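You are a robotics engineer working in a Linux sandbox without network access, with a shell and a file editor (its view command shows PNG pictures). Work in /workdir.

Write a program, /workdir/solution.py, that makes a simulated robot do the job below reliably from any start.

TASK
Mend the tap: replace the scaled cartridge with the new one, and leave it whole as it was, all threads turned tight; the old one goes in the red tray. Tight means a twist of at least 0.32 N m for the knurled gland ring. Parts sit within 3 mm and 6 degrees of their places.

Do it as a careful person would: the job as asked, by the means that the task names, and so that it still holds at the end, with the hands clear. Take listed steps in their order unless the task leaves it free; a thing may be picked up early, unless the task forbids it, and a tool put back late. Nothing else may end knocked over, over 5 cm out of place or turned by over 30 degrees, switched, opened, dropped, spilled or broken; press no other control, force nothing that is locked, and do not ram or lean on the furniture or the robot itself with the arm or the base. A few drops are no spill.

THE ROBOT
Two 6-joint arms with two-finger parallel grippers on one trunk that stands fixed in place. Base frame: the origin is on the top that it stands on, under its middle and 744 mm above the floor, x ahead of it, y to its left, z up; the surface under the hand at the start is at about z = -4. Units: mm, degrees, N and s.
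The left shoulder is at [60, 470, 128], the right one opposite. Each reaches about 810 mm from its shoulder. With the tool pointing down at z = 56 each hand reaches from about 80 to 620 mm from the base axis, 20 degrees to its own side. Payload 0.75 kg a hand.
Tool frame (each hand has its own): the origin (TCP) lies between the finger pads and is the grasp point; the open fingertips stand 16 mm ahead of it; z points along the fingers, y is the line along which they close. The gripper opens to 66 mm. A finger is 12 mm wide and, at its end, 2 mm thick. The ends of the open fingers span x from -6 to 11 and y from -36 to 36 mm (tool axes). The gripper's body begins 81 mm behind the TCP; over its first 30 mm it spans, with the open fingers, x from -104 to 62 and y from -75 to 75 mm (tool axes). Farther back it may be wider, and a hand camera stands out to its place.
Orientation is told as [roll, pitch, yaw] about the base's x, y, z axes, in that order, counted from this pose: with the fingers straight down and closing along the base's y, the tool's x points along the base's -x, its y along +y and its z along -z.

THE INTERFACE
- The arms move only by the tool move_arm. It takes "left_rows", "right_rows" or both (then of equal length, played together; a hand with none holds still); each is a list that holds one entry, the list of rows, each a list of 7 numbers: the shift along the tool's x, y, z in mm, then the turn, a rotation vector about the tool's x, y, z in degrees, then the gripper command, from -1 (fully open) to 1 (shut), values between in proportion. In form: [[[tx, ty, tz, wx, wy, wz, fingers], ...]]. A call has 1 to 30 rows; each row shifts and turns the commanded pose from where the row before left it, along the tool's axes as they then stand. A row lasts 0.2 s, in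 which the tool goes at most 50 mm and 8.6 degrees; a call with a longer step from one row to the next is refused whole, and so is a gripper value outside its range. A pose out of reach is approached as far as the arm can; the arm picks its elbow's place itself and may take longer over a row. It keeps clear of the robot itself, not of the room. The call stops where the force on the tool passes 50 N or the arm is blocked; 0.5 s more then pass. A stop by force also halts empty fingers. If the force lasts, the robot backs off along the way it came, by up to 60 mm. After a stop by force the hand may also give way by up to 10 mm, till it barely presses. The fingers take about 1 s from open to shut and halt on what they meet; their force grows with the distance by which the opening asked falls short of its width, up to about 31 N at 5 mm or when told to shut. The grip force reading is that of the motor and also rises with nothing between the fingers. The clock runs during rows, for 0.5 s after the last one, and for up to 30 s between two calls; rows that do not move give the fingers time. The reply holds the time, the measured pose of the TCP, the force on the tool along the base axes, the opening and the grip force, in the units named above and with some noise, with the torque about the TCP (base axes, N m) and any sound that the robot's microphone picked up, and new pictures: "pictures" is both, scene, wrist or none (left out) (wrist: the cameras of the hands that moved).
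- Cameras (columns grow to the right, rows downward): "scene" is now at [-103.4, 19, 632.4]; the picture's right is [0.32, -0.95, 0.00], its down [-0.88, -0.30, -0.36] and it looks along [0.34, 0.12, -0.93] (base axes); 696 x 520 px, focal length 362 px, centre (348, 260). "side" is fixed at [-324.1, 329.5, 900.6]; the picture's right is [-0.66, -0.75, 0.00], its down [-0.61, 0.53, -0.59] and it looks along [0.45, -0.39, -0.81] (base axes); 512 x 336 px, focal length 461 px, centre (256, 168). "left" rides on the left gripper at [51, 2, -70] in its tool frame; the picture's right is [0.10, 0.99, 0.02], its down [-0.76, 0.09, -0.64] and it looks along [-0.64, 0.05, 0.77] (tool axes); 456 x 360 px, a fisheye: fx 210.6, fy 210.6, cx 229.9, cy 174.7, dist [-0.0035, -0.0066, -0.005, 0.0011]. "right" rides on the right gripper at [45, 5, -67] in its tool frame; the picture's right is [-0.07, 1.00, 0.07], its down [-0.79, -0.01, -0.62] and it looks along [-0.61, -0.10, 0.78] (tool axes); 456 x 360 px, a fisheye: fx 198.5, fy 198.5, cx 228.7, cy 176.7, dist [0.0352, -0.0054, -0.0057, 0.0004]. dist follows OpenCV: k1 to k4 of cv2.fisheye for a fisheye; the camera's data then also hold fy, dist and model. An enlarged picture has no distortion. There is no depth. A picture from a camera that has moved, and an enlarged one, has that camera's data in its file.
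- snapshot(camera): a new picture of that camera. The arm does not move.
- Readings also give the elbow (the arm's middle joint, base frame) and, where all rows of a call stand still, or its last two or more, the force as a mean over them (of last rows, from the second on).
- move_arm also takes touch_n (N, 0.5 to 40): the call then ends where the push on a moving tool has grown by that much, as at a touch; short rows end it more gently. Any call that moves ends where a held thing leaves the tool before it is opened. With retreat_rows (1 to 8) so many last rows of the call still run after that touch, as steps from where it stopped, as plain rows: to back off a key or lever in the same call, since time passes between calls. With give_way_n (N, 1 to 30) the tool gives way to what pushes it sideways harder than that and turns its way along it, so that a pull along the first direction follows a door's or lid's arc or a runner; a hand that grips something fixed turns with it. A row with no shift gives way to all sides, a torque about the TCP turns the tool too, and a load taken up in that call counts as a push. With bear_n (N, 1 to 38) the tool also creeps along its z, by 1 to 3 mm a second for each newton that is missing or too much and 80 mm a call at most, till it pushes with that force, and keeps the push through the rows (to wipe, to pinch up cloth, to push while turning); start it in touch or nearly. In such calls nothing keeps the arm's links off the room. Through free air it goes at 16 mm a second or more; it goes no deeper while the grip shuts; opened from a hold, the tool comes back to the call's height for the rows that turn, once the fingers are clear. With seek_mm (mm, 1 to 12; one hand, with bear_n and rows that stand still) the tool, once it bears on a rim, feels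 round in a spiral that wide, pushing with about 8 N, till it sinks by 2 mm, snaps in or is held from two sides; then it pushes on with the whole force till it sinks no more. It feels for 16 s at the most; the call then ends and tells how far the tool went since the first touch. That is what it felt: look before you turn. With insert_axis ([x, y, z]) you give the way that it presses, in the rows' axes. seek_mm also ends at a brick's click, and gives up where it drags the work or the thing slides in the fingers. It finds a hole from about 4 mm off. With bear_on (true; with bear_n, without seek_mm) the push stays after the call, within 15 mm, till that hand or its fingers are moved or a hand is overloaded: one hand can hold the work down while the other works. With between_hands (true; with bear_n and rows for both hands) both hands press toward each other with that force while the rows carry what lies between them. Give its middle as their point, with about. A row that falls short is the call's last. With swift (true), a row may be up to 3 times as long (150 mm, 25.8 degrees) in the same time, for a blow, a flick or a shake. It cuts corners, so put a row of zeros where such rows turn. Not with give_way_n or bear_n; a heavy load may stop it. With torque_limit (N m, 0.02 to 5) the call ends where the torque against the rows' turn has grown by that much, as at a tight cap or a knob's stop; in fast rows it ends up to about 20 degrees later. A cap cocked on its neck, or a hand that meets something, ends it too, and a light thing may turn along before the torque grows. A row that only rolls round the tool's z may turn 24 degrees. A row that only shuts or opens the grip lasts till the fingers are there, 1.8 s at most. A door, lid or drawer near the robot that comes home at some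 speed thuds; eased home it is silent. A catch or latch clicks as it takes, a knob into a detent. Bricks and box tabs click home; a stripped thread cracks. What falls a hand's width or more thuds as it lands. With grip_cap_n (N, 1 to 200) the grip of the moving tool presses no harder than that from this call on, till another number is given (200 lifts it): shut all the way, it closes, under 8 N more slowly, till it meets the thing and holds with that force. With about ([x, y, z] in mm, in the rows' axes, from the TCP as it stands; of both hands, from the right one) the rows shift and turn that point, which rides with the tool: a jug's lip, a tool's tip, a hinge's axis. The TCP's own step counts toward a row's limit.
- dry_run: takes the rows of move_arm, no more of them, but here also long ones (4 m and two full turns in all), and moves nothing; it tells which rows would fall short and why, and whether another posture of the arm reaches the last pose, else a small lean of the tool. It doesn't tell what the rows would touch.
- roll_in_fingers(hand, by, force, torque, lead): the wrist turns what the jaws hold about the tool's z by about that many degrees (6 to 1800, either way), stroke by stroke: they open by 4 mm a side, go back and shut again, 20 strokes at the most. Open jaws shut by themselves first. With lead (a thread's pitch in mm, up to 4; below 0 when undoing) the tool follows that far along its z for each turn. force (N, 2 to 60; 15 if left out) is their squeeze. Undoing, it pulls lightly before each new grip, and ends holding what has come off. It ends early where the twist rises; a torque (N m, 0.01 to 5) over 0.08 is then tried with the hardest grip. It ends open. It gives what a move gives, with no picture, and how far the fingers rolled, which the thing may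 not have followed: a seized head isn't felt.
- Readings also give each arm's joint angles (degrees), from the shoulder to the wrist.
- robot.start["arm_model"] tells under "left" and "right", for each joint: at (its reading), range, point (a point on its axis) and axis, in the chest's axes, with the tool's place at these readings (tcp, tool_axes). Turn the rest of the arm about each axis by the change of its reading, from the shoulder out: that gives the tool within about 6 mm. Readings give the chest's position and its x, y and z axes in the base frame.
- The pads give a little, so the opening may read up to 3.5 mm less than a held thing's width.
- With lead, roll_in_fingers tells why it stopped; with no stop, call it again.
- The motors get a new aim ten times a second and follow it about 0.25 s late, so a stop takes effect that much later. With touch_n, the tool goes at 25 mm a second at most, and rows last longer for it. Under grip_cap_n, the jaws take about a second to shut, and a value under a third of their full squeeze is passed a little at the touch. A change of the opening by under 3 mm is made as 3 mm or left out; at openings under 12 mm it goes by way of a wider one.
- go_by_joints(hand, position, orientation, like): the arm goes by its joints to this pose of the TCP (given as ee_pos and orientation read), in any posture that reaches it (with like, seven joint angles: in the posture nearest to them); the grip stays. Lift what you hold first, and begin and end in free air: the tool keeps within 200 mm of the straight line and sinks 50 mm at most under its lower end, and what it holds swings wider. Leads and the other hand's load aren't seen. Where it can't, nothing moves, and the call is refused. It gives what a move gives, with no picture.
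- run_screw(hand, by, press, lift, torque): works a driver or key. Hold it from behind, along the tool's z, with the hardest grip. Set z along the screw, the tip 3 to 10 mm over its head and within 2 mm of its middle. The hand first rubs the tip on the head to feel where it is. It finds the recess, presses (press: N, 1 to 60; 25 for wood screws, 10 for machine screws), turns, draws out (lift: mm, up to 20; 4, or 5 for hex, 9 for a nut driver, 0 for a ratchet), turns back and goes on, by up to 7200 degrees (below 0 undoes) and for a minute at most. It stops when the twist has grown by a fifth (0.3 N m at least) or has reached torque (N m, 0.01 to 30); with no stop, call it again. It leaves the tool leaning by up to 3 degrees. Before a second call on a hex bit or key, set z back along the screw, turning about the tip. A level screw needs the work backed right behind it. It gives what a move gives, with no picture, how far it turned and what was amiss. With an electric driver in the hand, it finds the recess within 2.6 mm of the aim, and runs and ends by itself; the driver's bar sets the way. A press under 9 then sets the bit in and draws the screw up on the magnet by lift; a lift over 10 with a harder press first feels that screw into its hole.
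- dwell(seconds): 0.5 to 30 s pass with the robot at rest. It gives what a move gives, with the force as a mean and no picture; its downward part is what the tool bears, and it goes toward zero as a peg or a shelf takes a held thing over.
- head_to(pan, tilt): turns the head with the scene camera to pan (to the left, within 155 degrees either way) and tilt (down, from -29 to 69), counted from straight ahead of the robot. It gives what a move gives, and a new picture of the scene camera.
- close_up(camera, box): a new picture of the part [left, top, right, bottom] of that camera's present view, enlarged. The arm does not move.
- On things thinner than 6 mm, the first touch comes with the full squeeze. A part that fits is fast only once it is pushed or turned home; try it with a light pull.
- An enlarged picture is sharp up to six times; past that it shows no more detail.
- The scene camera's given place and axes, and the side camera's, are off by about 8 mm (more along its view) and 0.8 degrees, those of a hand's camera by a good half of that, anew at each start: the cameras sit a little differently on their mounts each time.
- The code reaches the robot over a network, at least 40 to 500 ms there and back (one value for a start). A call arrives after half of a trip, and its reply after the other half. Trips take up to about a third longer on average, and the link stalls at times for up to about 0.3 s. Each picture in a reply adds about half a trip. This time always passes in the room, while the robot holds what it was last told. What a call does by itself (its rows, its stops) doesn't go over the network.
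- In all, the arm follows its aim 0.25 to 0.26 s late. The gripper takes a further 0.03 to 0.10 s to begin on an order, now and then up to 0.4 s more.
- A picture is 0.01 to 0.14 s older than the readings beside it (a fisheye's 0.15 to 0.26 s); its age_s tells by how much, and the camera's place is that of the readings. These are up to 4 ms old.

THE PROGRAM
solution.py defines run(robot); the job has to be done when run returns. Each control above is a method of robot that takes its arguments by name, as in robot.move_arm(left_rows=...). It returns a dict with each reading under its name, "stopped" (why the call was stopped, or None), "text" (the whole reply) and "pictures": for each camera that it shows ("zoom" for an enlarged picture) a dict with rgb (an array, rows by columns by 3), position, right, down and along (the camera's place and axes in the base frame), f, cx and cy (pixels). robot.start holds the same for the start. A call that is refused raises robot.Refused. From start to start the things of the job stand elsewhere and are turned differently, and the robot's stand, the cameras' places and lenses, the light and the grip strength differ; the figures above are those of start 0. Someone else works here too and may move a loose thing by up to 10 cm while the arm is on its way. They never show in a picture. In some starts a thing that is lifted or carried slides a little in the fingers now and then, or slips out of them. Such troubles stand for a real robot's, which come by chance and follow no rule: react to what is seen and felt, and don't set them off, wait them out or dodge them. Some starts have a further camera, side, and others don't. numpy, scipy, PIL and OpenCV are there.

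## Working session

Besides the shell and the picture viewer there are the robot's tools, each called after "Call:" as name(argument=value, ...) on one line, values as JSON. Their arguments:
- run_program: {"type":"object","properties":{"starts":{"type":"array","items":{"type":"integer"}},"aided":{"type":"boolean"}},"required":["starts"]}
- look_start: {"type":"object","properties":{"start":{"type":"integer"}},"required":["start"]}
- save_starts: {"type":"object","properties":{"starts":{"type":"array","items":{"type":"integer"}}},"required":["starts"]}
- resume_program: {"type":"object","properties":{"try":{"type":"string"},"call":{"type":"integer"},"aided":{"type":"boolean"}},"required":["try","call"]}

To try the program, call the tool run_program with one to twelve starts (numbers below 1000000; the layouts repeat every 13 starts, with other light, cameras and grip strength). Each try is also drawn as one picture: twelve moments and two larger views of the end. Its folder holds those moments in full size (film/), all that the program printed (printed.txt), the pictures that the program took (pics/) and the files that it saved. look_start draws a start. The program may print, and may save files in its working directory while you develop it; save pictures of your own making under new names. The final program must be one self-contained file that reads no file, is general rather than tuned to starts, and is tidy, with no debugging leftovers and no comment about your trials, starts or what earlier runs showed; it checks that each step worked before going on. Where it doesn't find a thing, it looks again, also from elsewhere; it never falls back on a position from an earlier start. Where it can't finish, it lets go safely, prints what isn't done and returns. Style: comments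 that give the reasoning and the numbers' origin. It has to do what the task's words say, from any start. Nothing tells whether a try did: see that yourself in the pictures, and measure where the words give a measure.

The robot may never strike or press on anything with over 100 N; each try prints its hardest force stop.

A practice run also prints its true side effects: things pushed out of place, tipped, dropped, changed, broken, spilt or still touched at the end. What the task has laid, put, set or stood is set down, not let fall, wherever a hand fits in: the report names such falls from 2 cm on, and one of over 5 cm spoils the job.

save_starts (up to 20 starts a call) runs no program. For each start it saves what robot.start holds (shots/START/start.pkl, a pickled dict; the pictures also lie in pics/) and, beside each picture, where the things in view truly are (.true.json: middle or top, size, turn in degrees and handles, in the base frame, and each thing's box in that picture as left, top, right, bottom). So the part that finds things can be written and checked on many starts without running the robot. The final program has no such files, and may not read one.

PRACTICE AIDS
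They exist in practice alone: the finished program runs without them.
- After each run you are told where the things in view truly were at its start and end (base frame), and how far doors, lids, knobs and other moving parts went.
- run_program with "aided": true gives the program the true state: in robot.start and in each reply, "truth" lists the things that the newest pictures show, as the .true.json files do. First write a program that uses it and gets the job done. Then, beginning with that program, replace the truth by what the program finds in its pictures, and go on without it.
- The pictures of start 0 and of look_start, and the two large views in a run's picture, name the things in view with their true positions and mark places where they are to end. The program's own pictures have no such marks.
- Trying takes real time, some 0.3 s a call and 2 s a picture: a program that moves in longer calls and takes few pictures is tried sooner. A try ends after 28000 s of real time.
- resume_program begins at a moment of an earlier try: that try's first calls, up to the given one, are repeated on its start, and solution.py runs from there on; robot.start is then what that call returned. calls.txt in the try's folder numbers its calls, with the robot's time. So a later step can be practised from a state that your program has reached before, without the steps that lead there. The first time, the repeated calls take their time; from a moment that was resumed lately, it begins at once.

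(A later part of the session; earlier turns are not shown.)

```bash
cd /workdir && sed -n 561,1120p solution.py
```

```text
    from_motor = np.maximum(length(points[:, :2]) - 35, points[:, 2] - 20)
    from_mast = length(points - np.outer(np.maximum(points @ MAST_AXIS, 0), MAST_AXIS)) - 16
    return min(from_motor.min(), from_mast.min())


class Arm:
    """Moves one hand to true poses.

    The true joint angles are the motors' plus `offsets`, which the survey
    finds. Friction lets each motor trail its command by up to a degree; these
    lags are learnt for both directions and added to the commands.
    """

    def __init__(self, robot, side):
        self.robot, self.side = robot, side
        model, chest = robot.start["arm_model"][side], np.array(robot.start["chest position"])
        # The left arm's readings are mirrored; counted this way, both arms are alike.
        self.signs = np.array([-1, 1, 1, -1, 1, -1]) if side == "left" else np.ones(6)
        self.at = np.array(model["at"])[JOINTS] * self.signs
        self.ranges = np.array(model["range"])[JOINTS]
        self.points = np.array(model["point"])[JOINTS] + chest
        self.axes = unit(np.array(model["axis"])[JOINTS]) * self.signs[:, None]
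        self.tool_at = pose(model["tcp"] + chest,
                            Rotation.from_matrix(np.array(model["tool_axes"]).T).as_matrix())
        self.shoulder = self.points[1]
        self.offsets = np.zeros(6)
        # First values of the lags in degrees, as measured in free air: with gravity, and against the motion.
        self.sag = np.array([0, -0.9, 0, 0, -0.2, 0])
        self.friction = np.array([0.1, 0.85, 0.4, 0.14, 0.25, 0.25])
        self.grip, self.last_sound = -1.0, ""
        self.note(robot.start)
        self.command = self.read
        self.lens = robot.start["pictures"][side]
        self.told_mount = inverse(self.read) @ told_frame(self.lens)
        self.mount = self.told_mount

    def chain(self, angles):
        """The tool's pose at these joint angles, and its change per degree of each."""
        frame, points, axes = np.eye(4), [], []
        for point, axis, angle in zip(self.points, self.axes, angles - self.at):
            points.append(carry(frame, point))
            axes.append(frame[:3, :3] @ axis)
            spin = turn(axis * angle)
            frame = frame @ pose(point - spin @ point, spin)
        tool = frame @ self.tool_at
        return tool, np.hstack([np.radians(np.cross(axes, tool[:3, 3] - points)), axes]).T

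    def solve(self, goal, angles):
        """Joint angles near `angles` that give the pose, or None."""
        for _ in range(40):
            tool, rates = self.chain(angles)
            miss = np.r_[goal[:3, 3] - tool[:3, 3], turn_vector(goal @ inverse(tool))]
            if abs(miss).max() < 1e-3:
                return angles
            step = np.linalg.lstsq(rates, miss, rcond=1e-4)[0]
            angles = angles + step * min(1, 25 / abs(step).max())
        return None

    def motors_for(self, goal, near):
        angles = self.solve(goal, near + self.offsets)
        if angles is None:
            raise Trouble(f"the {self.side} hand cannot reach {goal[:3, 3].round()}")
        return angles - self.offsets

    @property
    def tool(self):
        return self.chain(self.motors + self.offsets)[0]

    def note(self, reply):
        """Takes in this arm's readings from a reply."""
        def reading(name):
            return np.array(reply[f"{self.side}_{name}"], float)

        axes = Rotation.from_euler("xyz", reading("orientation"), degrees=True).as_matrix()
        self.read = pose(reading("ee_pos"), axes @ FINGERS_DOWN)
        told = reading("joint angles")[JOINTS] * self.signs
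        solved = self.solve(self.read, told)  # the pose is read more finely than the angles
        self.motors = told if solved is None else solved
        self.force, self.torque = reading("force"), reading("ft_torque")
        self.width = float(reading("gripper_width"))
        self.stopped, self.text = reply["stopped"], reply["text"]
        self.last_sound = "".join(line for line in self.text.splitlines() if "heard" in line) or self.last_sound

    def rows(self, commands):
        steps = [inverse(last) @ command for last, command in zip([self.command, *commands], commands)]
        return {f"{self.side}_rows": [[[*s[:3, 3].tolist(), *turn_vector(s).tolist(), self.grip] for s in steps]]}

    def send(self, commands, **options):
        """Runs through commanded poses, one to a row, till a call is stopped."""
        for first in range(0, len(commands), 30):
            batch = commands[first:first + 30]
            self.note(self.robot.move_arm(**self.rows(batch), **options))
            self.command = batch[-1]
            if self.stopped:
                self.command = self.read
                if "torque_limit" in options and "torque" in self.stopped:
                    return
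                raise (Overload if "passed its limit" in self.stopped else Trouble)(self.stopped)
            if "out of reach" in self.text:
                self.by_joints(self.read, self.motors)
                raise Trouble(f"the {self.side} arm fell short")

    def drive(self, postures, load=None, **options):
        """Runs through motor angles, one posture to a row, leading each joint by its lag.

        `load` is the upward force in N that the tool is to exert; it is given,
        be it 0, whenever the tool touches something.
        """
        extra = self.chain(postures[-1])[1][2] * np.degrees(1e-3) * (load or 0) / STIFFNESS
        ways, commands = np.zeros(6), []
        for last, posture in zip([self.motors, *postures], postures):
            ways = np.clip(ways + (posture - last) / 0.2, -1, 1)
            commands.append(self.chain(posture + self.sag + ways * self.friction + extra)[0])
        # Under a heavy load the last command lies more than one row away.
        self.send(steps_to(self.command, commands[0], 45, 8)[:-1] + commands + commands[-1:], **options)
        if load is None and not self.stopped:
            short = np.clip(postures[-1] - self.motors, -1, 1)
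            self.sag = self.sag + 0.25 * short
            self.friction = np.maximum(self.friction + 0.12 * short * ways, 0)

    def line(self, goal, step=25.0, **options):
        """Goes straight to a true pose, `step` mm to a row at the most."""
        postures = [self.motors]
        for tool in steps_to(self.tool, goal, step, 6):
            postures.append(self.motors_for(tool, postures[-1]))
        self.drive(postures[1:], **options)

    def posture_for(self, goal):
        """Motor angles for a true pose, with the elbow up and clear of the joints' ends; or None."""
        heading = bearing(carry(goal, [0, 0, -200]) - self.shoulder)  # of the wrist
        roll = wrapped(heading + 90 - bearing(goal[:3, 1]))
        angles = self.solve(goal, np.array([heading, 10, 100, 0, 70, roll]))
        if angles is None:
            return None
        motors = wrapped(angles - self.offsets)
        inside = (motors > self.ranges[:, 0] + 5).all() and (motors < self.ranges[:, 1] - 5).all()
        # A straight elbow or wrist cannot be steered, and the room may end just beyond the left arm's stand.
        outboard = UPPER_ARM * np.sin(np.radians(motors[:2])).prod() * (self.side == "left")
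        return motors if inside and motors[2] > 32 and motors[4] > 15 and outboard < 125 else None

    def swing(self, route):
        """Goes from posture to posture by turning all joints evenly, in rows of up to 30 mm and 7 degrees."""
        postures = [self.motors]
        for end in route:
            start = postures[-1]
            tools = [self.chain(angles)[0] for angles in np.linspace(start, end, 9)]
            steps = [inverse(first) @ last for first, last in zip(tools, tools[1:])]
            count = int(8 * max(max(length(s[:3, 3]) / 30, length(turn_vector(s)) / 7) for s in steps)) + 1
            shares = np.r_[0.3, np.arange(1, count), count - 0.3, count] / count  # eased at both ends
            postures += [start + share * (end - start) for share in shares]
        self.drive(postures[1:])

    def can_run(self, postures):
        """Asks the robot whether it would keep clear of itself on the way through these postures."""
        paces = [12, 40, 40, 40, 40, 40]  # degrees to a row; such chords of the swing are 2 mm off its arc
        tools = [self.chain(angles)[0] for last, posture in zip([self.motors, *postures], postures)
                 for angles in np.linspace(last, posture, int((abs(posture - last) / paces).max()) + 2)[1:]]
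        return "fall short" not in self.robot.dry_run(**self.rows(tools))["text"]

    def routes(self, posture):
        """Lists of postures that lead to another one.

        The arm turns at the nearer of the two reaches, short of the leaflet. The
        wrist rolls on the way, or, to get past the head's mast, afterwards or
        first. Failing that, the arm draws in further.
        """
        now = self.motors
        for first, last in ((now, posture), (now, np.r_[posture[:5], now[5]]), (np.r_[now[:5], posture[5]], posture)):
            inner, outer = sorted([first, last],
                                  key=lambda angles: length(self.chain(angles)[0][:2, 3] - self.shoulder[:2]))
            stops = [now, first, np.r_[outer[0], inner[1:]], last, posture]
            yield [stop for before, stop in zip(stops, stops[1:]) if stop is not before]
        yield [np.r_[end[0], DRAWN_IN, end[5]] for end in (now, posture)] + [posture]

    def room_on(self, route):
        """The least room at the mast along a route; over 15 mm, more is no better."""
        stages = [np.linspace(last, posture, int(abs(posture - last).max() / 6) + 2)[1:]
                  for last, posture in zip([self.motors, *route], route)]
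        return min(room_at_mast([self.chain(angles + self.offsets)[0] for angles in np.vstack(stages)]), 15)

    def clear_route(self, posture, *onward, room=5):
        """A route with that much room, since the robot's own check leaves none; or None."""
        room = min(room, room_at_mast([self.tool]) - 1)
        return next((route for route in self.routes(posture)
                     if self.room_on(route) >= room and self.can_run([*route, *onward])), None)

    def go_to(self, goal):
        """Swings to a pose in the open. The robot's check cuts corners, so its no is not final."""
        routes = sorted(self.routes(self.posture_for(goal)), key=self.room_on, reverse=True)
        self.swing(next(filter(self.can_run, routes), routes[0]))

    def settle(self, goal, within):
        """Corrects the tool's place till it is `within` so many mm along its axes.

        Each move scatters by about 0.8 mm, so the bounds widen from try to try.
        """
        for ease in np.linspace(1, 2.5, 12):
            if length(carry(inverse(goal), self.tool[:3, 3]) / within) < ease:
                return
            if self.force[2] > 22:  # friction alone reads up to 15 N
                raise Trouble(f"the {self.side} hand has landed on something")
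            self.line(goal, 3.0)

    def come_down(self, goal, within):
        """Goes down to a pose. The first aim is high, since a long move may end 6 mm too low."""
        self.line(raised(goal, 6), 8)
        self.settle(goal, within)

    def rock(self, shift):
        """Rocks the tool to and fro, which lets a tight fit creep under a steady push or pull."""
        self.send([pose(shift * way) @ self.command for way in [1, 1, -1, -1] * 2 + [0]])

    def roll_to(self, angle, pace, **options):
        """Turns the wrist alone, `pace` degrees to a row at the most."""
        way = angle - self.motors[5]
        rolls = np.linspace(0, way, int(abs(way) / pace) + 2)[1:]
        self.send([self.command @ pose(axes=turn(UP * roll)) for roll in rolls], **options)

    def push(self, goal, most, step=1.5):
        """Works the tool up or down to a pose, or till a snap; gives the way left.

        The force asked of the soft joints grows while the tool does not advance,
        up to `most` N. Friction takes a part of that, and the reading caps it.
        """
        way = np.sign(goal[2, 3] - self.tool[2, 3])
        force = 0.0
        with contextlib.suppress(Overload):
            for _ in range(80):
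                before = self.tool[2, 3]
                left = (goal[2, 3] - before) * way
                if left < 0.4 or force > most or length(self.force) > HARDEST or "snap" in self.text:
                    break
                self.line(raised(goal, -way * max(left - step, 0)), 2.0, load=way * force)
                gained = (self.tool[2, 3] - before) * way
                force = max(0.0, force + min(3.0, 3.0 * (0.7 * step - gained)))
        return (goal[2, 3] - self.tool[2, 3]) * way

    def by_joints(self, goal, posture):
        """Goes to a pose as the motors read it; afterwards the commanded pose is known."""
        angles = Rotation.from_matrix(goal[:3, :3] @ FINGERS_DOWN).as_euler("xyz", degrees=True)
        readings = np.insert(posture * self.signs, 2, 0)
        self.note(self.robot.go_by_joints(hand=self.side, position=goal[:3, 3].tolist(),
                                          orientation=angles.tolist(), like=readings.tolist()))
        self.command = self.read if self.stopped else goal

    def fingers(self, opening):
        self.grip = float(np.clip(1 - 2 * opening / OPENING, -1, 1))
        self.send([self.command] * 2)


# ---------------------------------------------------------------- the survey

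class Survey:
    """Finds together where the tap is and how the arms and the cameras are off.

    The tap is screwed down, so each picture of its block gives a camera's true
    pose. Joint offsets and a camera's seat on its bracket explain these poses
    to about 0.3 mm and 0.1 degrees.
    """

    # How far each unknown may be off: the tap's x, y, z, yaw and scale (%); a
    # camera's shift and turn in its own axes; an arm's joint offsets.
    SPREADS = {"tap": [50, 50, 7, 30, 3], "scene": [7, 7, 15, 0.7, 0.7, 0.7],
               "left": [5, 5, 9, 0.4, 0.4, 0.4, 0.8, 0.8, 0.8, 3, 2, 2],
               "right": [5, 5, 9, 0.4, 0.4, 0.4, 0.8, 0.8, 0.8, 3, 2, 2]}

    def __init__(self, robot, arms):
        self.robot, self.arms = robot, arms
        self.first_guess = self.tap = pose(UP * -4.0)  # the table is at about -4
        self.scale, self.scene_seat = 1.0, np.eye(4)
        self.spreads = np.concatenate(list(self.SPREADS.values()))
        self.unknowns = np.zeros(len(self.spreads))
        self.sightings = []
        self.head = robot.start["pictures"]["scene"]

    @property
    def table(self):
        return self.tap[2, 3]

    def on_tap(self, points):
        return carry(self.tap, np.asarray(points, float) * self.scale)

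    def from_tap(self, frame):
        """A pose in the frame and at the scale of the tap's model."""
        out = inverse(self.tap) @ frame
        out[:3, 3] /= self.scale
        return out

    def adopt(self, unknowns):
        self.unknowns = unknowns
        tap, scene, left, right = np.split(unknowns, [5, 11, 23])
        self.tap = self.first_guess @ pose(tap[:3], turn(UP * tap[3]))
        self.scale = 1 + tap[4] / 100
        self.scene_seat = nudge(scene)
        for arm, own in ((self.arms["left"], left), (self.arms["right"], right)):
            arm.mount, arm.offsets = arm.told_mount @ nudge(own[:6]), own[6:]

    def camera(self, name, state=None):
        """A camera's true pose, now or in an earlier state of the head or the motors."""
        if name == "scene":
            return (told_frame(self.head) if state is None else state) @ self.scene_seat
        arm = self.arms[name]
        return arm.chain((arm.motors if state is None else state) + arm.offsets)[0] @ arm.mount

    def misses(self, unknowns):
        """How far the unknowns are from zero and the sightings from what they predict, in standard deviations."""
        self.adopt(unknowns)
        out = [unknowns / self.spreads]
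        for name, state, seen, weight in self.sightings:
            expected = self.arms[name].mount if state is None else self.from_tap(self.camera(name, state))
            off = expected @ inverse(seen)
            out.append(weight @ np.r_[off[:3, 3], turn_vector(off)])
        return np.concatenate(out)

    def add(self, name, state, fit, doubt):
        """Takes in a fit of edges, if it is good; `doubt` is what the model leaves over."""
        seen, information, share = fit
        if share < 0.7:
            return False
        spread = np.linalg.inv(information) + np.diag(np.repeat(doubt, 3)) ** 2
        self.sightings.append((name, state, seen, np.linalg.cholesky(np.linalg.inv(spread)).T))
        self.adopt(least_squares(self.misses, self.unknowns, x_scale=self.spreads,
                                 loss="soft_l1", f_scale=3, max_nfev=20, ftol=1e-4).x)
        return True

    def overview(self, pan):
        self.head = self.robot.head_to(pan=pan, tilt=68)["pictures"]["scene"]
        return Picture(self.head, self.camera("scene"))

    def close_up(self, name, points):
        """An enlarged picture that takes in these points."""
        frame = self.camera(name)
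        seen = carry(inverse(frame), points)
        flat = np.clip(seen[:, :2] / np.maximum(seen[:, 2:], 1), -1.3, 1.3)
        window = np.array([flat.min(0), flat.max(0)])
        lens = self.head if name == "scene" else self.arms[name].lens
        box = window
        if name != "scene":
            # The robot shows what spans the box's corners once the fisheye's
            # bend (radius = angle, near enough) is taken out.
            box = np.arctan(window)
            for _ in range(12):
                corners = corners_of(*box.T)
                corners = unit(corners) * np.tan(np.minimum(length(corners), 1.3))[:, None]
                box = box + 0.25 * (window - [corners.min(0), corners.max(0)]).clip(-0.3, 0.3)
        size = np.array(lens["rgb"].shape[1::-1])
        box = box * lens["f"] + [lens["cx"], lens["cy"]]
        low = np.clip(box[0], 0, size - 24)
        high = np.clip(box[1], low + 24, size)
        data = self.robot.close_up(camera=name, box=[int(v) for v in (*low, *high)])["pictures"]["zoom"]
        return Picture(data, frame)

    def sight(self, name, with_knob=False, rough=False):
        """Looks at the block and, if its edges fit, adds what that tells."""
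        margin = 35 if rough else 10
        outline = [[x, y, z] for x in (BLOCK_X[0] - margin, BLOCK_X[1] + margin)
                   for y in (BLOCK_Y[0] - margin, BLOCK_Y[1] + margin) for z in (0, BLOCK_TOP)]
        picture = self.close_up(name, self.on_tap(np.vstack([outline, PILLAR]) if with_knob else outline))
        guess = self.from_tap(picture.frame)
        if rough:
            guess = aim_at_block(picture, guess)
        reaches = (30, 20, 12, 6, 3) if rough else (12, 6, 3)
        state = told_frame(self.head) if name == "scene" else self.arms[name].motors
        return self.add(name, state, sight_tap(picture, guess, with_knob, reaches, picture.black()), [0.25, 0.1])

    def find_tap(self):
        """Begins the survey with the head's camera, which turns aside for another look if need be."""
        self.sightings = []
        for pan in (0, -30, 30):
            for guess in tap_guesses(self.overview(pan), self.table):
                for yaw in (0, 10, -10):
                    self.first_guess = guess @ pose(axes=turn(UP * yaw))
                    self.adopt(np.zeros(len(self.spreads)))
                    if self.sight("scene", with_knob=True, rough=True):
                        if pan:
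                            self.overview(0)
                        return
        raise Trouble("the tap is nowhere to be seen")

    def sight_fingers(self, arm, share):
        picture = self.close_up(arm.side, carry(arm.tool, grid([-20, 25], [-42, 42], [0, 30])))
        fit = sight_fingers(picture, arm.mount, arm.width)
        return fit[2] > share and self.add(arm.side, None, fit, [0.2, 2])


# ---------------------------------------------------------------- seeing and handling parts

TRAVEL = 185.0  # the TCP's height over the table at which whatever it holds clears the tap
ROLLS = sorted(range(-160, 161, 10), key=abs)  # of the wrist, in order of preference
LEANS = (0, 10, -10, 20, -20, 30)
TRAY_FLOOR = 4.0  # its thickness
PLAY = 22.0  # by how much the fingers are wider than a part as they come down round it
GRASP = [0.9, 1.8, 1.3]  # how far the tool may be off as the fingers shut; they centre it along y
FITS = 0.45  # of a model's edges, 0.55 to 0.95 fit the part itself, and under 0.4 other things
# How far a fit may shift and turn a part, in its own axes.
STANDING = [3, 3, 0.5, 0.2, 0.2, 0.01]
LYING = [0.5, 3, 3, 6, 0.2, 0.01]
IN_TAP = [0.1, 0.1, 1, 0.1, 0.1, 0.01]
SLID = [0.3, 0.2, 1, 0.01, 0.01, 0.01]
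TILTED = [0.3, 0.2, 1, 0.3, 1, 0.01]


def grip_on(part, lean, yaw=0):
    """The pose in the tool's frame of the ground under a part that is taken as planned.

    The pads' middle lies 2.5 mm off the wrist's axis. The ring has to be on
    that axis to be turned. The tips go 11 mm past a lying cartridge's stem,
    which is 18 mm over the table.
    """
    aside = 0 if "ring" in part.name else 2.5
    past = 11 if part.lies else PAD
    return pose([aside, 0, TIP - past]) @ inverse(tool_down((part.attitude @ part.pivot)[:3, 3], yaw, lean))


class Hands:
    """Both arms, of which one works at a time while the other rests."""

    def __init__(self, robot):
        self.arms = {side: Arm(robot, side) for side in ("left", "right")}
        self.survey = Survey(robot, self.arms)
        self.arm = self.arms["right"]
        self.parts, self.tray = (), None
        self.snags = []  # where fingers have come down on something
        self.held = self.grip = None  # the part in the working hand, and its pose there

    # Places

    def seat(self, part):
        return self.survey.tap[:3, 3] + UP * part.seat

    def height(self):
        """How far the held part is over its seat."""
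        return (self.arm.tool @ self.grip)[2, 3] - self.seat(self.held)[2]

    def at_tap(self, frame):
        return length(frame[:2, 3] - self.survey.tap[:2, 3]) < 20

    def on_block(self, place):
        x, y, _ = self.survey.from_tap(pose(place))[:3, 3]
        return BLOCK_X[0] < x < BLOCK_X[1] and BLOCK_Y[0] < y < BLOCK_Y[1]

    def in_tray(self, place):
        return self.tray is not None and length(place - self.tray) < 65  # half its width

    def nearest_arm(self, place):
        return min(self.arms.values(), key=lambda arm: length(place - arm.shoulder))

    def other_arm(self, arm):
        return self.arms["left" if arm.side == "right" else "right"]

    # Seeing

    def hand_in(self, picture, with_load=False):
        """The mask of the working hand's fingers in a picture of its own camera."""
        solids = finger_solids(self.arm.width)
        if with_load:
            solids += [carry(self.grip, solid) for solid in self.held.solids()]
        mask = picture.covered([carry(self.arm.tool, solid) for solid in solids])
        return cv2.dilate(mask, np.ones((13, 13), np.uint8))

    def fit(self, part, guesses, shifts, camera=None):
        """Looks at a part; gives its true pose and the share of its edges that fit.

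        Each guess is a frame, which may be off by one of `shifts`, and the freedom to refine it.
        """
        reach = part.radius + 4
        box = grid([-reach, reach], [-reach, reach], [-4, part.height + 4])
        room = [carry(frame, box) + shift for frame, _ in guesses for shift in grid(*zip(shifts.min(0), shifts.max(0)))]
        picture = self.survey.close_up(camera or self.arm.side, np.vstack(room))
        hidden = self.hand_in(picture) * (camera != "scene")

        def edges(seen):
            points, tangents = part.edges(picture, part.pivot @ seen, hidden)
            points = points - part.pivot[:3, 3]
            on_tap = carry(inverse(self.survey.tap) @ picture.frame @ inverse(seen), points) / self.survey.scale
            free = (length(on_tap[:, :2]) > RIM[0]) | (on_tap[:, 2] > RIM[1] + 6)  # the thread's edges mislead
            return points[free], tangents[free]

        fits = [(0.0, guesses[0][0], 0.0)]
        for frame, freedom in guesses:
            seen = inverse(frame @ part.pivot) @ picture.frame
            seen = shift_onto(picture, picture.rgb, edges(seen), seen, shifts @ frame[:3, :3], 4)
            seen, _, share = fit_edges(picture, picture.rgb, edges, seen, freedom, (10, 7, 5))
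            shape = picture.covered(part.solids(), part.pivot @ seen)
            if not share or (shape > hidden).sum() < shape.sum() / 3 or part.is_twin(picture, shape > hidden):
                continue
            sharpness = sharpness_along(picture, edges(seen), seen)
            if frame[2, 2] < 0.5 and not part.is_cartridge and min(share, sharpness) < 0.55:
                continue  # any straight line fits nearly half of a ring that is on its edge
            # The first guess is the likeliest, and clutter can favour a wrong one by 0.08.
            merit = sharpness + 0.08 * (frame is guesses[0][0])
            fits.append((merit, picture.frame @ inverse(part.pivot @ seen), share))
            if share > 0.75:
                break
        return max(fits, key=lambda fit: fit[0])[1:]

    def see_loose(self, part, slack, camera=None, frames=None):
        """Finds a part on the table or the block, up to `slack` mm from its frame or from one of `frames`."""
        steps, frames = np.linspace(-slack, slack, 31), frames or [part.frame]
        guesses = [(frame, STANDING if frame[2, 2] > 0.5 else LYING) for frame in frames]
        shifts = grid(steps, steps, [0])
        seen, share = self.fit(part, guesses, shifts, camera)
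        if part.face and FITS / 2 < share < FITS and frames[0][2, 2] > 0.5:
            seen, share = self.fit(part.face, guesses[:1], shifts, camera)
        if share < FITS:
            raise Trouble(f"{part.name} is not where it was")
        # Its height and tilt are known better than they are seen.
        part.frame = max(frames, key=lambda frame: frame[:3, 2] @ seen[:3, 2])
        if part.lies:
            part.frame = pose(axes=turn(UP * (bearing(seen[:3, 2]) - bearing(part.frame[:3, 2])))) @ part.frame
        part.frame = pose(((seen - part.frame) @ part.pivot)[:3, 3] * [1, 1, 0]) @ part.frame

    def see_in_tap(self, part):
        """How far a part is over its seat; 0 if it is not made out, for the fingers to try."""
        steps = np.arange(-1, 1.1, 0.5)
        frame, share = self.fit(part, [(pose(self.seat(part)), IN_TAP)], grid(steps, steps, np.arange(-1, 24)))
        return frame[2, 3] - self.seat(part)[2] if share > FITS else 0

    def still_held(self):
        """The pads give, so that the opening reads about 1 mm less than the part's width."""
        return abs(self.arm.width + 1 - self.held.width) < 3

    def see_held(self):
        """Finds how the held part sits in the fingers, since it may have slid."""
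        if not self.still_held():
            raise Trouble(f"{self.held.name} has left the fingers")
        frame, tilts = self.arm.tool @ self.grip, sorted(range(-16, 17, 4), key=abs)
        guesses = [(frame, SLID)] + [(self.held.tilted(frame, tilt), TILTED) for tilt in tilts]
        shifts = grid(np.arange(-5, 5.1, 0.5), [0], np.arange(-4, 14, 0.5)) @ self.arm.tool[:3, :3].T
        frame, share = self.fit(self.held, guesses, shifts)
        if share > 0.5:
            self.grip = inverse(self.arm.tool) @ frame

    def table_view(self):
        """A picture of the table from the head, with both arms out of the way."""
        self.rest(self.arm)
        return self.survey.close_up("scene", grid([-120, 340], [-430, 430], [self.survey.table]))

    def lookouts(self):
        """Cameras and their pictures of the table: the head, then each hand over its half and behind the mast."""
        yield "scene", self.table_view()
        for arm in (self.arm, self.other_arm(self.arm)):
            self.use(arm)
            arm.fingers(OPENING)
            side = np.sign(arm.shoulder[1])
            for x, yaw, xs, ys in ((110, 80, [-80, 300], [-40, 400]), (-10, 115, [-140, 40], [-40, 180])):
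                arm.go_to(tool_down([x, side * 180, 260], -side * yaw, 10))
                yield arm.side, self.survey.close_up(arm.side, grid(xs, side * np.array(ys), [self.survey.table]))

    def likely_places(self, part, picture):
        """The ground under each patch of a picture that has the part's colour and size, but for the tap's."""
        block, middle_height = BLOCK_TOP * self.survey.scale, min(part.height - 3, 20)
        tap = picture.covered([self.survey.on_tap(solid) for solid in (PILLAR, SPOUT)])
        _, _, stats, middles = cv2.connectedComponentsWithStats(part.patches(picture) & ~tap)
        for middle, area in zip(middles[1:], stats[1:, cv2.CC_STAT_AREA]):
            high, low = (picture.on_level(middle, self.survey.table + z + middle_height) - UP * middle_height
                         for z in (block, 0))
            place = high if self.on_block(high) else low + UP * TRAY_FLOOR * self.in_tray(low)
            radius = np.sqrt(area / np.pi) * carry(inverse(picture.frame), place)[2] / picture.f
            if 0.25 < radius / part.radius < 1.8 and place[0] < 340 and abs(place[1]) < 420:
```

```bash
cd /workdir && sed -n 1121,1440p solution.py
```

```text
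                yield place

    def find(self, part):
        """Whether a part is on the table, on the block or in the tray. Looks first where it was left."""
        last = (self.survey.tap if part.frame is None else part.ground)[:3, 3]
        for camera, picture in self.lookouts():
            places = [place for place in (last, *self.likely_places(part, picture)) if not self.at_tap(pose(place))]
            for place in sorted(places, key=lambda place: length(place - last))[:8]:
                with contextlib.suppress(Trouble):
                    self.see_loose(part, 15, camera, part.rests_at(place))
                    if not self.at_tap(part.frame):  # the pillar's foot looks much like the ring
                        part.top_is_free = not self.is_crowded(carry(part.frame, [UP * part.height]), part)
                        return True
        part.frame = None
        return False

    def free_spots(self, arms, reach):
        """Places on the bare table within `reach` of these arms' shoulders, the roomiest first."""
        picture = self.table_view()
        xs, ys = np.arange(-120, 320, 2), np.arange(-400, 400, 2)
        cells = grid(xs, ys, [self.survey.table])
        pixels = picture.pixels(cells).reshape(len(xs), len(ys), 2)
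        # Soft shadows stay under this steepness; the edges of things pass it.
        steepness = ndimage.gaussian_gradient_magnitude(np.log(sample(picture.rgb, pixels).mean(2) + 0.05), 1)
        grey = sample(picture.grey().astype(np.uint8), pixels) > 0
        bare = (steepness < 0.035) & grey & picture.shows(pixels)
        room = 2 * ndimage.distance_transform_edt(np.pad(bare, 1))[1:-1, 1:-1].ravel()
        # Beside tall things the whole hand needs room: the head's mast on the
        # origin, and the leaflet, whose edges are the colourless ones ahead of the tap.
        ahead = np.maximum(cells[:, 0] - self.survey.tap[0, 3], 0)
        from_leaflet = 2 * ndimage.distance_transform_edt(bare | ndimage.binary_dilation(~grey, iterations=10)).ravel()
        from_tap = length(cells - self.survey.tap[:3, 3])
        from_shoulders = np.array([length((cells - arm.shoulder)[:, :2]) for arm in arms])
        leeway = np.min([room, from_leaflet - 0.35 * ahead, length(cells) - 85], axis=0)
        scores = np.minimum(leeway, 65) - 0.03 * from_tap - 0.25 * ahead
        cramped = (room < 42) | (from_tap < 125) | (from_shoulders.min(0) < 190)
        scores[cramped | (from_shoulders.max(0) > reach)] = -np.inf
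        spots = []
        while scores.max() > -np.inf and len(spots) < 12:
            spots.append(cells[scores.argmax()])
            scores[length(cells - spots[-1]) < 30] = -np.inf
        return spots

    def parking(self, arm):
        """Free places near an arm; first those where it need not lean, even if the part ends 10 mm nearer."""
        def must_lean(spot):
            heading = bearing(spot - arm.shoulder)
            return arm.posture_for(tool_down(spot + circle(-10, TRAVEL, [heading])[0], heading)) is None

        return sorted(self.free_spots([arm], 400), key=must_lean)

    def see_tray(self):
        """Finds the middle of the red tray's floor; gives whether something is in the tray."""
        self.rest(self.arm)
        level = self.survey.table + 18  # about half way up its walls
        for pan in (0, 40, -40):
            picture = self.survey.overview(pan)
            red = picture.coloured(RED)
            outlines, _ = cv2.findContours(red.astype(np.uint8), cv2.RETR_EXTERNAL, cv2.CHAIN_APPROX_SIMPLE)
            hulls = [cv2.convexHull(outline) for outline in outlines if cv2.contourArea(outline) > 1200]
            # It shows about 125 by 155 mm large; furniture may be reddish too.
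            sizes = [cv2.minAreaRect(np.float32(picture.on_level(hull[:, 0], level)[:, :2]))[1] for hull in hulls]
            hulls = [hull for hull, size in zip(hulls, sizes) if 85 < min(size) and max(size) < 210]
            if hulls:
                break
        else:
            raise Trouble("the red tray is nowhere to be seen")
        tray = cv2.fillConvexPoly(np.zeros(red.shape, np.uint8), max(hulls, key=cv2.contourArea), 1)
        middle = picture.on_level(np.argwhere(tray)[:, ::-1], level).mean(0)
        self.tray = np.array([*middle[:2], self.survey.table + TRAY_FLOOR])
        if pan:
            self.survey.overview(0)
        # A cartridge covers 200 pixels or more.
        return (ndimage.binary_erosion(tray, iterations=3) & (picture.saturation < 0.35)).sum() > 60

    def check_ground(self, place):
        """Makes sure that the ground under the held part is as it was when the hand set out."""
        disc = place + np.vstack([circle(radius, 0, np.arange(0, 360, 5)) for radius in (0, 12, 24, 36)])
        picture = self.survey.close_up(self.arm.side, place + circle(60, 0))
        pixels = picture.pixels(disc)
        free = picture.shows(pixels) & (sample(self.hand_in(picture, True), pixels) == 0)
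        # With no table in the picture to balance it on, the tray's hue may be off.
        ground = picture.saturation > 0.4 if self.in_tray(place) else picture.grey()
        if (free & (sample(ground.astype(np.uint8), pixels) == 0)).sum() > 0.12 * len(disc):
            raise Trouble(f"the place for {self.held.name} has changed")

    # Moving

    def use(self, arm):
        if arm is not self.arm:
            self.rest(self.arm)
        self.arm = arm

    def overhead(self, tool):
        """The pose at travelling height over this one; beside the mast, if that hangs over it."""
        x, y, _ = tool[:3, 3]
        if x < 0 and abs(y) < 90:
            y = 90 * np.sign(self.arm.shoulder[1])
        return pose([x, y, self.survey.table + TRAVEL], tool[:3, :3])

    def rise(self):
        if self.arm.tool[2, 3] < self.survey.table + TRAVEL - 12:
            self.arm.line(self.overhead(self.arm.tool), 12)

    def rest(self, arm):
        """Parks an arm high and ahead of its shoulder, where it hides nothing."""
        side = np.sign(arm.shoulder[1])
        goal = tool_down([276, side * 391, 330], -side * 20)
        if length(goal[:3, 3] - arm.tool[:3, 3]) > 30:
            self.rise()
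            arm.go_to(goal)

    def clears_tap(self, tool, part, room):
        """Whether the hand keeps that far off the pillar and the spout, and its fingers, open for a part, 4 mm."""
        # The tap is empty while a cartridge lies about.
        top = (RIM if part.lies and part.is_cartridge else KNOB_EDGE)[1]
        pieces = [(HAND, room)]
        if not self.at_tap(tool):
            fingers = [np.linspace(*ends, 20) for solid in finger_solids(min(part.width + PLAY, OPENING))
                       for ends in itertools.combinations(solid, 2)]
            pieces.append((np.vstack(fingers), 4))
        for points, least in pieces:
            x, y, z = carry(inverse(self.survey.tap) @ tool, points).T / self.survey.scale
            from_pillar = np.maximum(np.hypot(x, y) - 23, z - top)
            from_spout = np.max([abs(x - 50) - 50, abs(y) - 12, z - 89], axis=0)
            if min(from_pillar.min(), from_spout.min()) < least:
                return False
        return True

    def is_crowded(self, points, part):
        """Whether another part or a snag is near one of these points; 15 mm leave room for a finger."""
        things = [(snag, 0) for snag in self.snags]
        things += [(other.ground[:3, 3], other.radius) for other in self.parts
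                   if other is not part and other.frame is not None and not self.at_tap(other.frame)]
        return any(length((points - middle)[:, :2]).min() < radius + 15 for middle, radius in things)

    def overreach(self, tool):
        """Ranks a pose by how many centimetres the hand reaches beyond the block.

        The leaflet stands there, between the arms and leaning back, so that
        of two poses far beyond the block the one farther out is better.
        """
        x, y, z = carry(tool, HAND).T
        beyond = max(((x - 0.4 * (z - self.survey.table)).max() - self.survey.tap[0, 3] - BLOCK_Y[1]) // 10, 1)
        return beyond, -abs(y.mean()) * (beyond > 6)

    def way_over(self, part, places, grips, rolls=ROLLS):
        """The first place and grip with which the working hand can have a part at rest, or None.

        Gives the frame of the ground under the part, the grip and the route to travelling height over it.
        """
        def rank(tool):
            # At the height of the block's edge the fingers are 15 mm thick.
            on_edge = any(map(self.on_block, fingertips(tool, part.width + PLAY + 30))) > self.on_block(tool[:3, 3])
            return self.is_crowded(fingertips(tool, part.width + PLAY), part), on_edge, self.overreach(tool)

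        arm = self.arm
        for place, room, grip in ((place, *rest) for place in places for rest in itertools.product((15, 5), grips)):
            tools = [pose(place, turn(UP * (bearing(place - arm.shoulder) - roll))) @ inverse(grip) for roll in rolls]
            for tool in sorted(tools, key=rank):
                top = self.overhead(tool)
                middle, bottom = (raised(tool, (top - tool)[2, 3] * share) for share in (0.5, -0.05))
                descent = [top, *steps_to(top, middle, 50, 1), *steps_to(middle, bottom, 27, 1)]
                if self.clears_tap(tool, part, room) and room_at_mast(descent) >= room:
                    postures = [arm.posture_for(stage) for stage in descent]
                    route = all(posture is not None for posture in postures) and arm.clear_route(*postures, room=room)
                    if route:
                        return tool @ grip, grip, route
        return None

    def holds_on(self, part, leans):
        """The place, grips and rolls with which a loose part might be taken."""
        ground = part.ground
        if not part.lies:
            return [ground[:3, 3]], [grip_on(part, lean) for lean in leans], ROLLS
        # It is round, so the hand may also lean sideways, and face either way along it.
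        sideways = [part.toppled @ pose(axes=turn(UP * angle)) @ inverse(part.toppled) for angle in (0, 15, -15)]
        grips = [grip_on(part, *way) @ side for side in sideways for lean in leans for way in ((lean, 180), (-lean, 0))]
        grips.sort(key=lambda grip: self.overreach(ground @ inverse(grip)))
        return [ground[:3, 3]], grips, [bearing(ground[:3, 3] - self.arm.shoulder) - bearing(ground[:3, 0])]

    def can_take(self, arm, part, leans):
        self.use(arm)
        return self.way_over(part, *self.holds_on(part, leans)) is not None

    def go_over(self, part, places, grips, rolls=ROLLS):
        way = self.way_over(part, places, grips, rolls)
        if way is None:
            raise Trouble(f"the {self.arm.side} hand finds no way for {part.name}")
        frame, grip, route = way
        self.arm.swing(route)
        return frame, grip

    # Handling

    def close_on(self, part, grip):
        """Shuts the fingers on a part, allowing for how far the hand has come to rest off its aim."""
        self.arm.fingers(0)
        off = carry(inverse(self.arm.tool @ grip), part.frame[:3, 3])
        self.held, self.grip = part, grip @ pose(off * [1, 0, 1])
        if not self.still_held():
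            raise Trouble(f"the fingers missed {part.name}")

    def let_go(self, gap=14):
        """Takes the strain off the arm, lest it spring, and opens the fingers."""
        part, self.held = self.held, None
        self.arm.line(self.arm.tool, load=0)
        self.arm.fingers(max(part.width, self.arm.width) + gap)

    def grasp_in_tap(self, part, rolls=ROLLS):
        """Takes hold of a part in the tap; gives the tool's pose for the part at its seat."""
        arm = self.nearest_arm(self.seat(part))
        self.use(arm)
        arm.fingers(OPENING)
        frame, grip = self.go_over(part, [self.seat(part)], [grip_on(part, 0)], rolls)
        self.survey.sight(arm.side)
        frame[:3, 3] = self.seat(part)
        if part.is_cartridge:  # little of it shows, so the fingertips feel for its flange
            arm.fingers(part.width + 8)
            arm.come_down(raised(frame, 25) @ inverse(grip), [1.5, 1.5, 7])
            height = arm.push(raised(frame, -1) @ inverse(grip), 6, 2.5)
        else:
            height = self.see_in_tap(part)
        part.frame = raised(frame, max(height, 0))
        arm.come_down(part.frame @ inverse(grip), GRASP)
        self.close_on(part, grip)
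        return frame @ inverse(self.grip)

    def tips_at(self, part, height):
        """The upright tool's pose over a part in the tap, with the fingertips that high over the table."""
        return pose(self.survey.tap[:3, 3] + UP * (height - part.hold), part.frame[:3, :3]) @ inverse(grip_on(part, 0))

    def press_flange(self, most):
        """Eases the grip on a cartridge and presses on its flange; gives how far that is over its seat."""
        goal = self.tips_at(self.held, FLANGE * self.survey.scale + 1)  # the tips touch 1 mm ahead of their outline
        self.let_go(3)
        height = self.arm.push(goal, most, 2.5)
        self.arm.line(self.arm.tool, load=0)
        return height

    def feel_in(self, seated, height, slack):
        """Lowers the held part lightly to `height` over its seat; wiggles it if it stops over `slack` short."""
        for way in (None, *seated[:3, :2].T):
            if way is not None:
                self.arm.rock(way * 6)
            if self.height() < height or self.arm.push(raised(seated, height), 6) < slack:
                return
        if self.height() > height + 7:
            raise Trouble(f"{self.held.name} does not find its way in")

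    def lift_off(self, seated, height):
        """Draws the held part straight up till it is `height` over its seat, and then clear."""
        if self.height() < height and self.arm.push(raised(seated, height), 30, 2.5) > 3:
            raise Trouble(f"{self.held.name} does not come off")
        self.rise()
        self.see_held()

    def pick_up(self, part, leans):
        """Takes a loose part, looking at it anew on the way down."""
        arm = self.arm
        arm.fingers(part.width + PLAY)
        part.frame, grip = (frame @ part.attitude for frame in self.go_over(part, *self.holds_on(part, leans)))
        for height, slack in ((80 - part.hold * (not part.lies), 12), (32, 5)):
            arm.line(raised(part.frame @ inverse(grip), height), 15)
            self.see_loose(part, slack)
        if part.lies:
            arm.fingers(part.width + 8)  # it may have rolled against something
        try:
            arm.come_down(part.frame @ inverse(grip), GRASP)
        except Trouble:
            self.snags += list(fingertips(arm.tool, arm.width))
            raise
        self.see_loose(part, 4)
        self.close_on(part, grip)
        arm.line(raised(arm.tool, 12), 4)
        self.see_held()
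        self.rise()

    def set_down(self, places, rolls=ROLLS):
        """Stands the held part at the first of these places that the hand can get to.

        Held across, a cartridge is laid. The ring is too low for the hand to
        lean over 30 degrees; it is propped on its rim, and tips onto its foot.
        """
        arm, part = self.arm, self.held
        slant = np.degrees(np.arctan2(self.grip[2, 0], -self.grip[2, 2]))  # of the fingers to its axis
        at_rest = part.toppled if part.is_cartridge and slant > 60 else np.eye(4)
        attitude = part.propped(slant - 30) if not part.is_cartridge and slant > 35 else at_rest
        ground, grip = self.go_over(part, places, [self.grip @ inverse(attitude)], rolls)
        if not self.on_block(ground[:3, 3]):
            self.check_ground(ground[:3, 3])
        arm.line(raised(ground @ inverse(grip), 20), 15)
        self.see_held()
        goal = ground @ attitude @ inverse(self.grip)
        arm.line(raised(goal, 5), 5)
        if arm.push(raised(goal, -7 - part.hold), 5) < 0.5:
            raise Trouble(f"there is nothing under {part.name}")
        part.frame = ground @ at_rest
        self.let_go()
        self.rise()

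    def stand_up(self, part):
        """Stands up a part if it has toppled.

        The hand takes it leaning 32 degrees one way and sets it down leaning
        up to 50 the other way, from behind, where there is nothing; thus its
        body stays 30 mm over the table both times. Where there is no room to
        lean, the part is first laid elsewhere.
        """
        for _ in range(3):
            if not part.lies:
                return
            if not self.held:
                near = self.nearest_arm(part.frame[:3, 3])
                leans = (32, 0, 20, -20) if part.top_is_free else (0, -20)
                self.use(near if self.can_take(near, part, leans) else self.other_arm(near))
                if not part.is_cartridge:  # from afar, the ring's top is easily taken for its foot
                    self.go_over(part, *self.holds_on(part, leans))
                    self.see_loose(part, 12, frames=part.rests_at(part.ground[:3, 3]))
                self.pick_up(part, leans)
```

```bash
cd /workdir && sed -n 1441,1740p solution.py
```

```text
            from_behind = -np.sign(self.arm.shoulder[1]) * np.array([90, 70, 110])
            self.set_down(self.parking(self.arm), from_behind)
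            if not self.find(part):
                break
        raise Trouble(f"{part.name} has toppled")

    def meeting_places(self):
        """Where both hands reach: that is little more than the middle line, where the block usually is."""
        for side in (-38, 38):
            spots = self.survey.on_tap(grid(range(60, 101, 10), [side], [BLOCK_TOP]))
            yield from sorted(spots[abs(spots[:, 1]) < 70], key=lambda spot: abs(spot[1]))
        yield from self.free_spots(self.arms.values(), 530)

    def fetch(self, part, arm):
        """Gets a loose or held part into that hand; the other one passes it on if need be."""
        if not self.held:
            if not self.can_take(arm, part, LEANS):
                self.stand_up(part)
                self.use(self.other_arm(arm))
            self.pick_up(part, LEANS)
        if self.arm is not arm:
            self.set_down(self.meeting_places())
            self.use(arm)
            self.pick_up(part, LEANS)

    def offer(self, height, rolls=ROLLS):
        """Brings the held part onto the tap's axis, `height` over its seat; gives the tool's pose at the seat."""
        frame, _ = self.go_over(self.held, [self.seat(self.held)], [self.grip], rolls)
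        self.survey.sight(self.arm.side)
        self.see_held()
        frame[:3, 3] = self.seat(self.held)
        self.held.frame, over = frame, raised(frame, height * self.survey.scale)
        self.arm.line(raised(over @ inverse(self.grip), 7), 8)
        self.see_held()
        self.arm.settle(over @ inverse(self.grip), [0.6, 0.6, 2])
        return frame @ inverse(self.grip)


# ---------------------------------------------------------------- the job

STROKE = 150.0  # the wrist rolls from this angle to its negative; its ends are at 175
THREAD = 7.5  # how far the ring rises till it is off its thread
TIGHT = 0.55  # N m as read: the 0.32 asked for, the wrist's friction of up to 0.1 and a margin
FRICTION = 12.0  # N that the joints' friction may add to the reading as the hand rises
TRIES = 8  # for each step


class Job(Hands):
    """The steps. Each can begin anew from whatever a failed try has left."""

    def look_round(self):
        """Finds the tap, and gauges each arm by views of it from postures that differ as much as room allows."""
        survey = self.survey
        for arm in self.arms.values():
            self.rest(arm)
            arm.by_joints(arm.command, arm.motors)
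        survey.find_tap()
        near = self.nearest_arm(survey.tap[:3, 3])
        # Views as distance short of the tap, height, roll and lean.
        for arm, views in ((self.other_arm(near), [(60, 220, 0, -20), (110, 200, 70, 0)]),
                           (near, [(0, 230, 60, 0), (0, 185, -70, 0), (0, 180, 60, 0)])):
            self.use(arm)
            heading = bearing(survey.tap[:3, 3] - arm.shoulder)
            tap_seen, fingers_seen = False, survey.sight_fingers(arm, 0.95)
            for back, height, roll, lean in views:
                place = survey.on_tap(UP * height) - circle(back, 0, [heading])[0]
                posture = arm.posture_for(tool_down(place, heading - roll, lean))
                route = posture is not None and arm.clear_route(posture)
                if route:
                    arm.swing(route)
                    fingers_seen = fingers_seen or survey.sight_fingers(arm, 0.9)
                    tap_seen |= survey.sight(arm.side, with_knob=True, rough=True)
            # Against something dark a part of the fingers' outline is lost; at a pinch that will do.
            if not (tap_seen and (fingers_seen or survey.sight_fingers(arm, 0.7))):
                raise Trouble(f"the {arm.side} hand's camera does not make out the tap and the fingers")
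        self.parts = self.knob, self.ring, self.old, self.new = parts_at(survey.scale)
        for part in (self.knob, self.ring, self.old):
            part.frame = pose(self.seat(part))

    def is_off(self, part):
        """Whether a part is found somewhere off the tap."""
        left_in_tap = part.frame is not None and self.at_tap(part.frame)
        return not left_in_tap and self.find(part)

    def take_off(self, part, release):
        """Frees a part from the tap by calling `release`, and parks it on the table."""
        spots = self.parking(self.nearest_arm(self.seat(part)))
        if not self.held:
            if self.is_off(part):
                return self.stand_up(part)
            release()
        self.set_down(spots)

    def pull_knob(self):
        self.take_off(self.knob, lambda: self.lift_off(self.grasp_in_tap(self.knob), 18))

    def undo_ring(self):
        self.take_off(self.ring, self.unscrew)

    def on_axis(self, height):
        """The tool as it is rolled, on the tap's axis, with the held part `height` over its seat."""
        tool = self.arm.tool
        return pose([*self.survey.tap[:2, 3], tool[2, 3] + height - self.height()], tool[:3, :3])

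    def regrip_ring(self, roll):
        """Lets go, winds the wrist back to `roll` and takes the ring at the height that it has reached."""
        self.see_held()
        self.ring.frame[:3, 3] = self.seat(self.ring) + UP * max(self.height(), 0)
        self.let_go()
        self.arm.roll_to(roll, 22)
        grip = grip_on(self.ring, 0)
        self.arm.settle(self.ring.frame @ inverse(grip), GRASP)
        self.close_on(self.ring, grip)

    def ring_lifts(self):
        """Whether the held ring follows a light pull by 3 mm; on its thread it gives 1.5 at the most."""
        arm, tool = self.arm, self.arm.tool
        for most in (8, 14):
            if arm.push(raised(tool, 6), most, 2) < 3:
                return True
            if arm.force[2] < -FRICTION - 2:
                break
        arm.line(tool, load=0)
        return False

    def unscrew(self):
        """Turns the ring till a light pull lifts it; that takes about four turns."""
        self.grasp_in_tap(self.ring, [STROKE])
        for _ in range(11):
            if self.height() > THREAD / 2 and self.ring_lifts():
                return self.lift_off(self.on_axis(0), 27)
            # A tight ring gives within these slow degrees; one that still binds is taken anew, not forced.
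            self.arm.roll_to(STROKE - 20, 5)
            if self.arm.torque[2] > -TIGHT:
                self.arm.roll_to(-STROKE, 20, torque_limit=0.5)
            self.regrip_ring(STROKE)
        raise Trouble("the gland ring does not come free")

    def draw_old(self):
        """Works the old cartridge up till its seal is free, 22 mm over its seat.

        The seal may hold as hard as the pads do, so a plain pull could slip
        off. Rocked, it walks out; but under a hard pull the pads walk up its
        neck too, and then go down for a new grip while the seal holds it.
        """
        seated = self.grasp_in_tap(self.old)
        arm, old = self.arm, self.old
        gripped_at, lead, strained = self.height(), 6, False
        for _ in range(40):
            before = self.height()
            if before > 26:
                return self.lift_off(raised(seated, arm.tool[2, 3] - seated[2, 3] - before), 38)
            if strained and gripped_at + 7 < before < 18:
                gripped_at, strained = self.press_flange(3), False
                old.frame[2, 3] = self.seat(old)[2] + gripped_at
                self.close_on(old, self.grip)
                continue
            arm.line(raised(seated, arm.tool[2, 3] - seated[2, 3] + lead), 2, load=0)
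            strained |= arm.force[2] < -FRICTION - 6
            if self.height() < before + 2:
                arm.rock(old.frame[:3, 0] * 9)
            if self.height() < before + 2:
                lead = min(lead + 2, 14)
        raise Trouble("the old cartridge does not come loose")

    def bin_old(self):
        """Sets the old cartridge down in the tray; also one that has fallen into it, if the fingers can get at it."""
        filled = self.see_tray()
        if filled and sum(self.in_tray(snag) for snag in self.snags) > 2:
            return
        if not (self.held or self.is_off(self.old)):
            if filled:
                return
            self.draw_old()
        self.fetch(self.old, self.nearest_arm(self.tray))
        self.set_down([self.tray])
        self.check_tray()

    def check_tray(self):
        if not self.see_tray():
            raise Trouble("the old cartridge is not in the tray")

    def bring(self, part, height, rolls=ROLLS):
        """Gets a part onto the tap's axis, held; gives the tool's pose for the part at its seat."""
        if not (self.held or self.is_off(part)):
            return self.grasp_in_tap(part, rolls)
        self.stand_up(part)
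        self.fetch(part, self.nearest_arm(self.seat(part)))
        if part is self.ring and length(self.grip[:2, 2]) > 0.14:  # 8 degrees aslant, the wrist cannot turn it
            self.set_down(self.parking(self.arm))
            self.pick_up(part, [0])
        return self.offer(height, rolls)

    def insert_new(self):
        """Pushes the new cartridge home, no harder than its seal needs.

        The pads may slide down its neck, so the fingertips feel for the last of the way.
        """
        seated = self.bring(self.new, 34)
        self.feel_in(seated, 19, 3)  # its body meets the rim 25 mm over the seat, its seal at 22
        if self.height() > 2 and self.arm.push(raised(seated, 2), 70, 2.5) > 18:
            raise Trouble("the new cartridge sticks at the rim")
        if self.press_flange(70) > 1.5:  # half of what the task allows
            raise Trouble("the new cartridge does not go home")
        self.arm.fingers(self.new.width + PLAY)
        self.rise()

    def tighten(self):
        """Turns on in small steps; whether the twist then reaches its mark."""
        twists = [0.0]
        while len(twists) < 25 and twists[-1] < TIGHT:
            self.arm.send([self.arm.command @ pose(axes=turn(UP * 3))])
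            twists.append(self.arm.torque[2])
        # Pads that slip short of the mark have still done enough if they keep up 0.44 N m.
        return twists[-1] >= TIGHT or np.median(twists[-9:]) > 0.44

    def screw_ring(self):
        """Runs the ring down in strokes till it turns stiffly (it runs free at under 0.2 N m), then tightens it."""
        self.bring(self.ring, 30, [-STROKE])
        for _ in range(12):
            if self.height() > THREAD - 2:  # a light push helps the thread to catch
                self.arm.push(self.on_axis(2), 6)
            self.arm.roll_to(STROKE, 10, torque_limit=0.2)
            stiff = self.arm.stopped or self.arm.torque[2] > 0.25
            self.regrip_ring(-STROKE)
            if stiff and self.tighten():
                break
        else:
            raise Trouble("the gland ring does not come tight")
        self.see_held()
        height, self.held = self.height(), None
        self.arm.fingers(OPENING)  # with the twist still on: easing the wrist first could turn the ring back
        self.rise()
        if height > 2.5:  # the task allows 3 mm
            self.unscrew()
            raise Trouble("the gland ring binds short of its seat")

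    def push_knob(self):
        """Slides the knob onto the stem and presses on its top, since the pads would slip, till it snaps."""
        seated = self.bring(self.knob, 19)
        arm, knob = self.arm, self.knob
        self.feel_in(seated, 0, 7)
        self.let_go()
        top = self.tips_at(knob, knob.seat + knob.height)
        arm.line(raised(top, 16), 8)
        if "snap" not in arm.last_sound:
            arm.fingers(8)
            arm.settle(raised(top, 7), [2, 2, 3])
            arm.push(raised(top, -5), 60, 2.5)
        self.rise()
        if "snap" not in arm.last_sound:
            raise Trouble("the knob does not snap home")

    def recover(self):
        """Gets the working hand up and clear. A part that is well into the tap is left there."""
        part = self.held
        if part and not self.still_held():
            part.frame = None
            self.let_go()
        elif part and self.at_tap(self.arm.tool) and self.height() < 10:
            self.let_go()
        self.rise()

    def withdraw(self):
        if self.held:
            self.set_down(self.parking(self.arm))
        self.rest(self.arm)


STEPS = [("find the tap", Job.look_round),
         ("take the knob off", Job.pull_knob),
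         ("take the gland ring off", Job.undo_ring),
         ("put the old cartridge in the red tray", Job.bin_old),
         ("fit the new cartridge", Job.insert_new),
         ("screw the gland ring tight", Job.screw_ring),
         ("press the knob on", Job.push_knob),
         ("leave the old cartridge in the red tray", Job.check_tray)]


def succeeds(robot, job, step):
    """Does a step, beginning it anew after any trouble; whether it worked in the end."""
    for _ in range(TRIES):
        try:
            step(job)
            return True
        except (Trouble, robot.Refused) as trouble:
            print("Trouble:", trouble)
            with contextlib.suppress(Trouble, robot.Refused):
                job.recover()
    return False


def run(robot):
    job = Job(robot)
    undone = list(itertools.dropwhile(lambda step: succeeds(robot, job, step[1]), STEPS))
    if not succeeds(robot, job, Job.withdraw):
        undone.append(("get the hands clear", None))
    print("Not done: " + "; ".join(name for name, _ in undone) if undone else "The tap is mended.")
```

```bash
cd /workdir && cp solution.py final_079.py && python3 -c "
import random
random.seed(791)
out={}
while len(out)<13:
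    n=random.randrange(110000,999999)
    out.setdefault(n%13,n)
print([out[k] for k in sorted(out)])
out={}
while len(out)<13:
    n=random.randrange(110000,999999)
    out.setdefault(n%13,n)
print([out[k] for k in sorted(out)])
"; python3 -m pyflakes solution.py 2>&1 | head
```

```text
[262301, 140609, 818209, 784930, 289566, 410181, 991139, 733025, 326542, 814459, 122041, 325635, 289665]
[455195, 923742, 440767, 819978, 456408, 387574, 936370, 521177, 394168, 110743, 843853, 343991, 531699]
python3.13: No module named pyflakes
```

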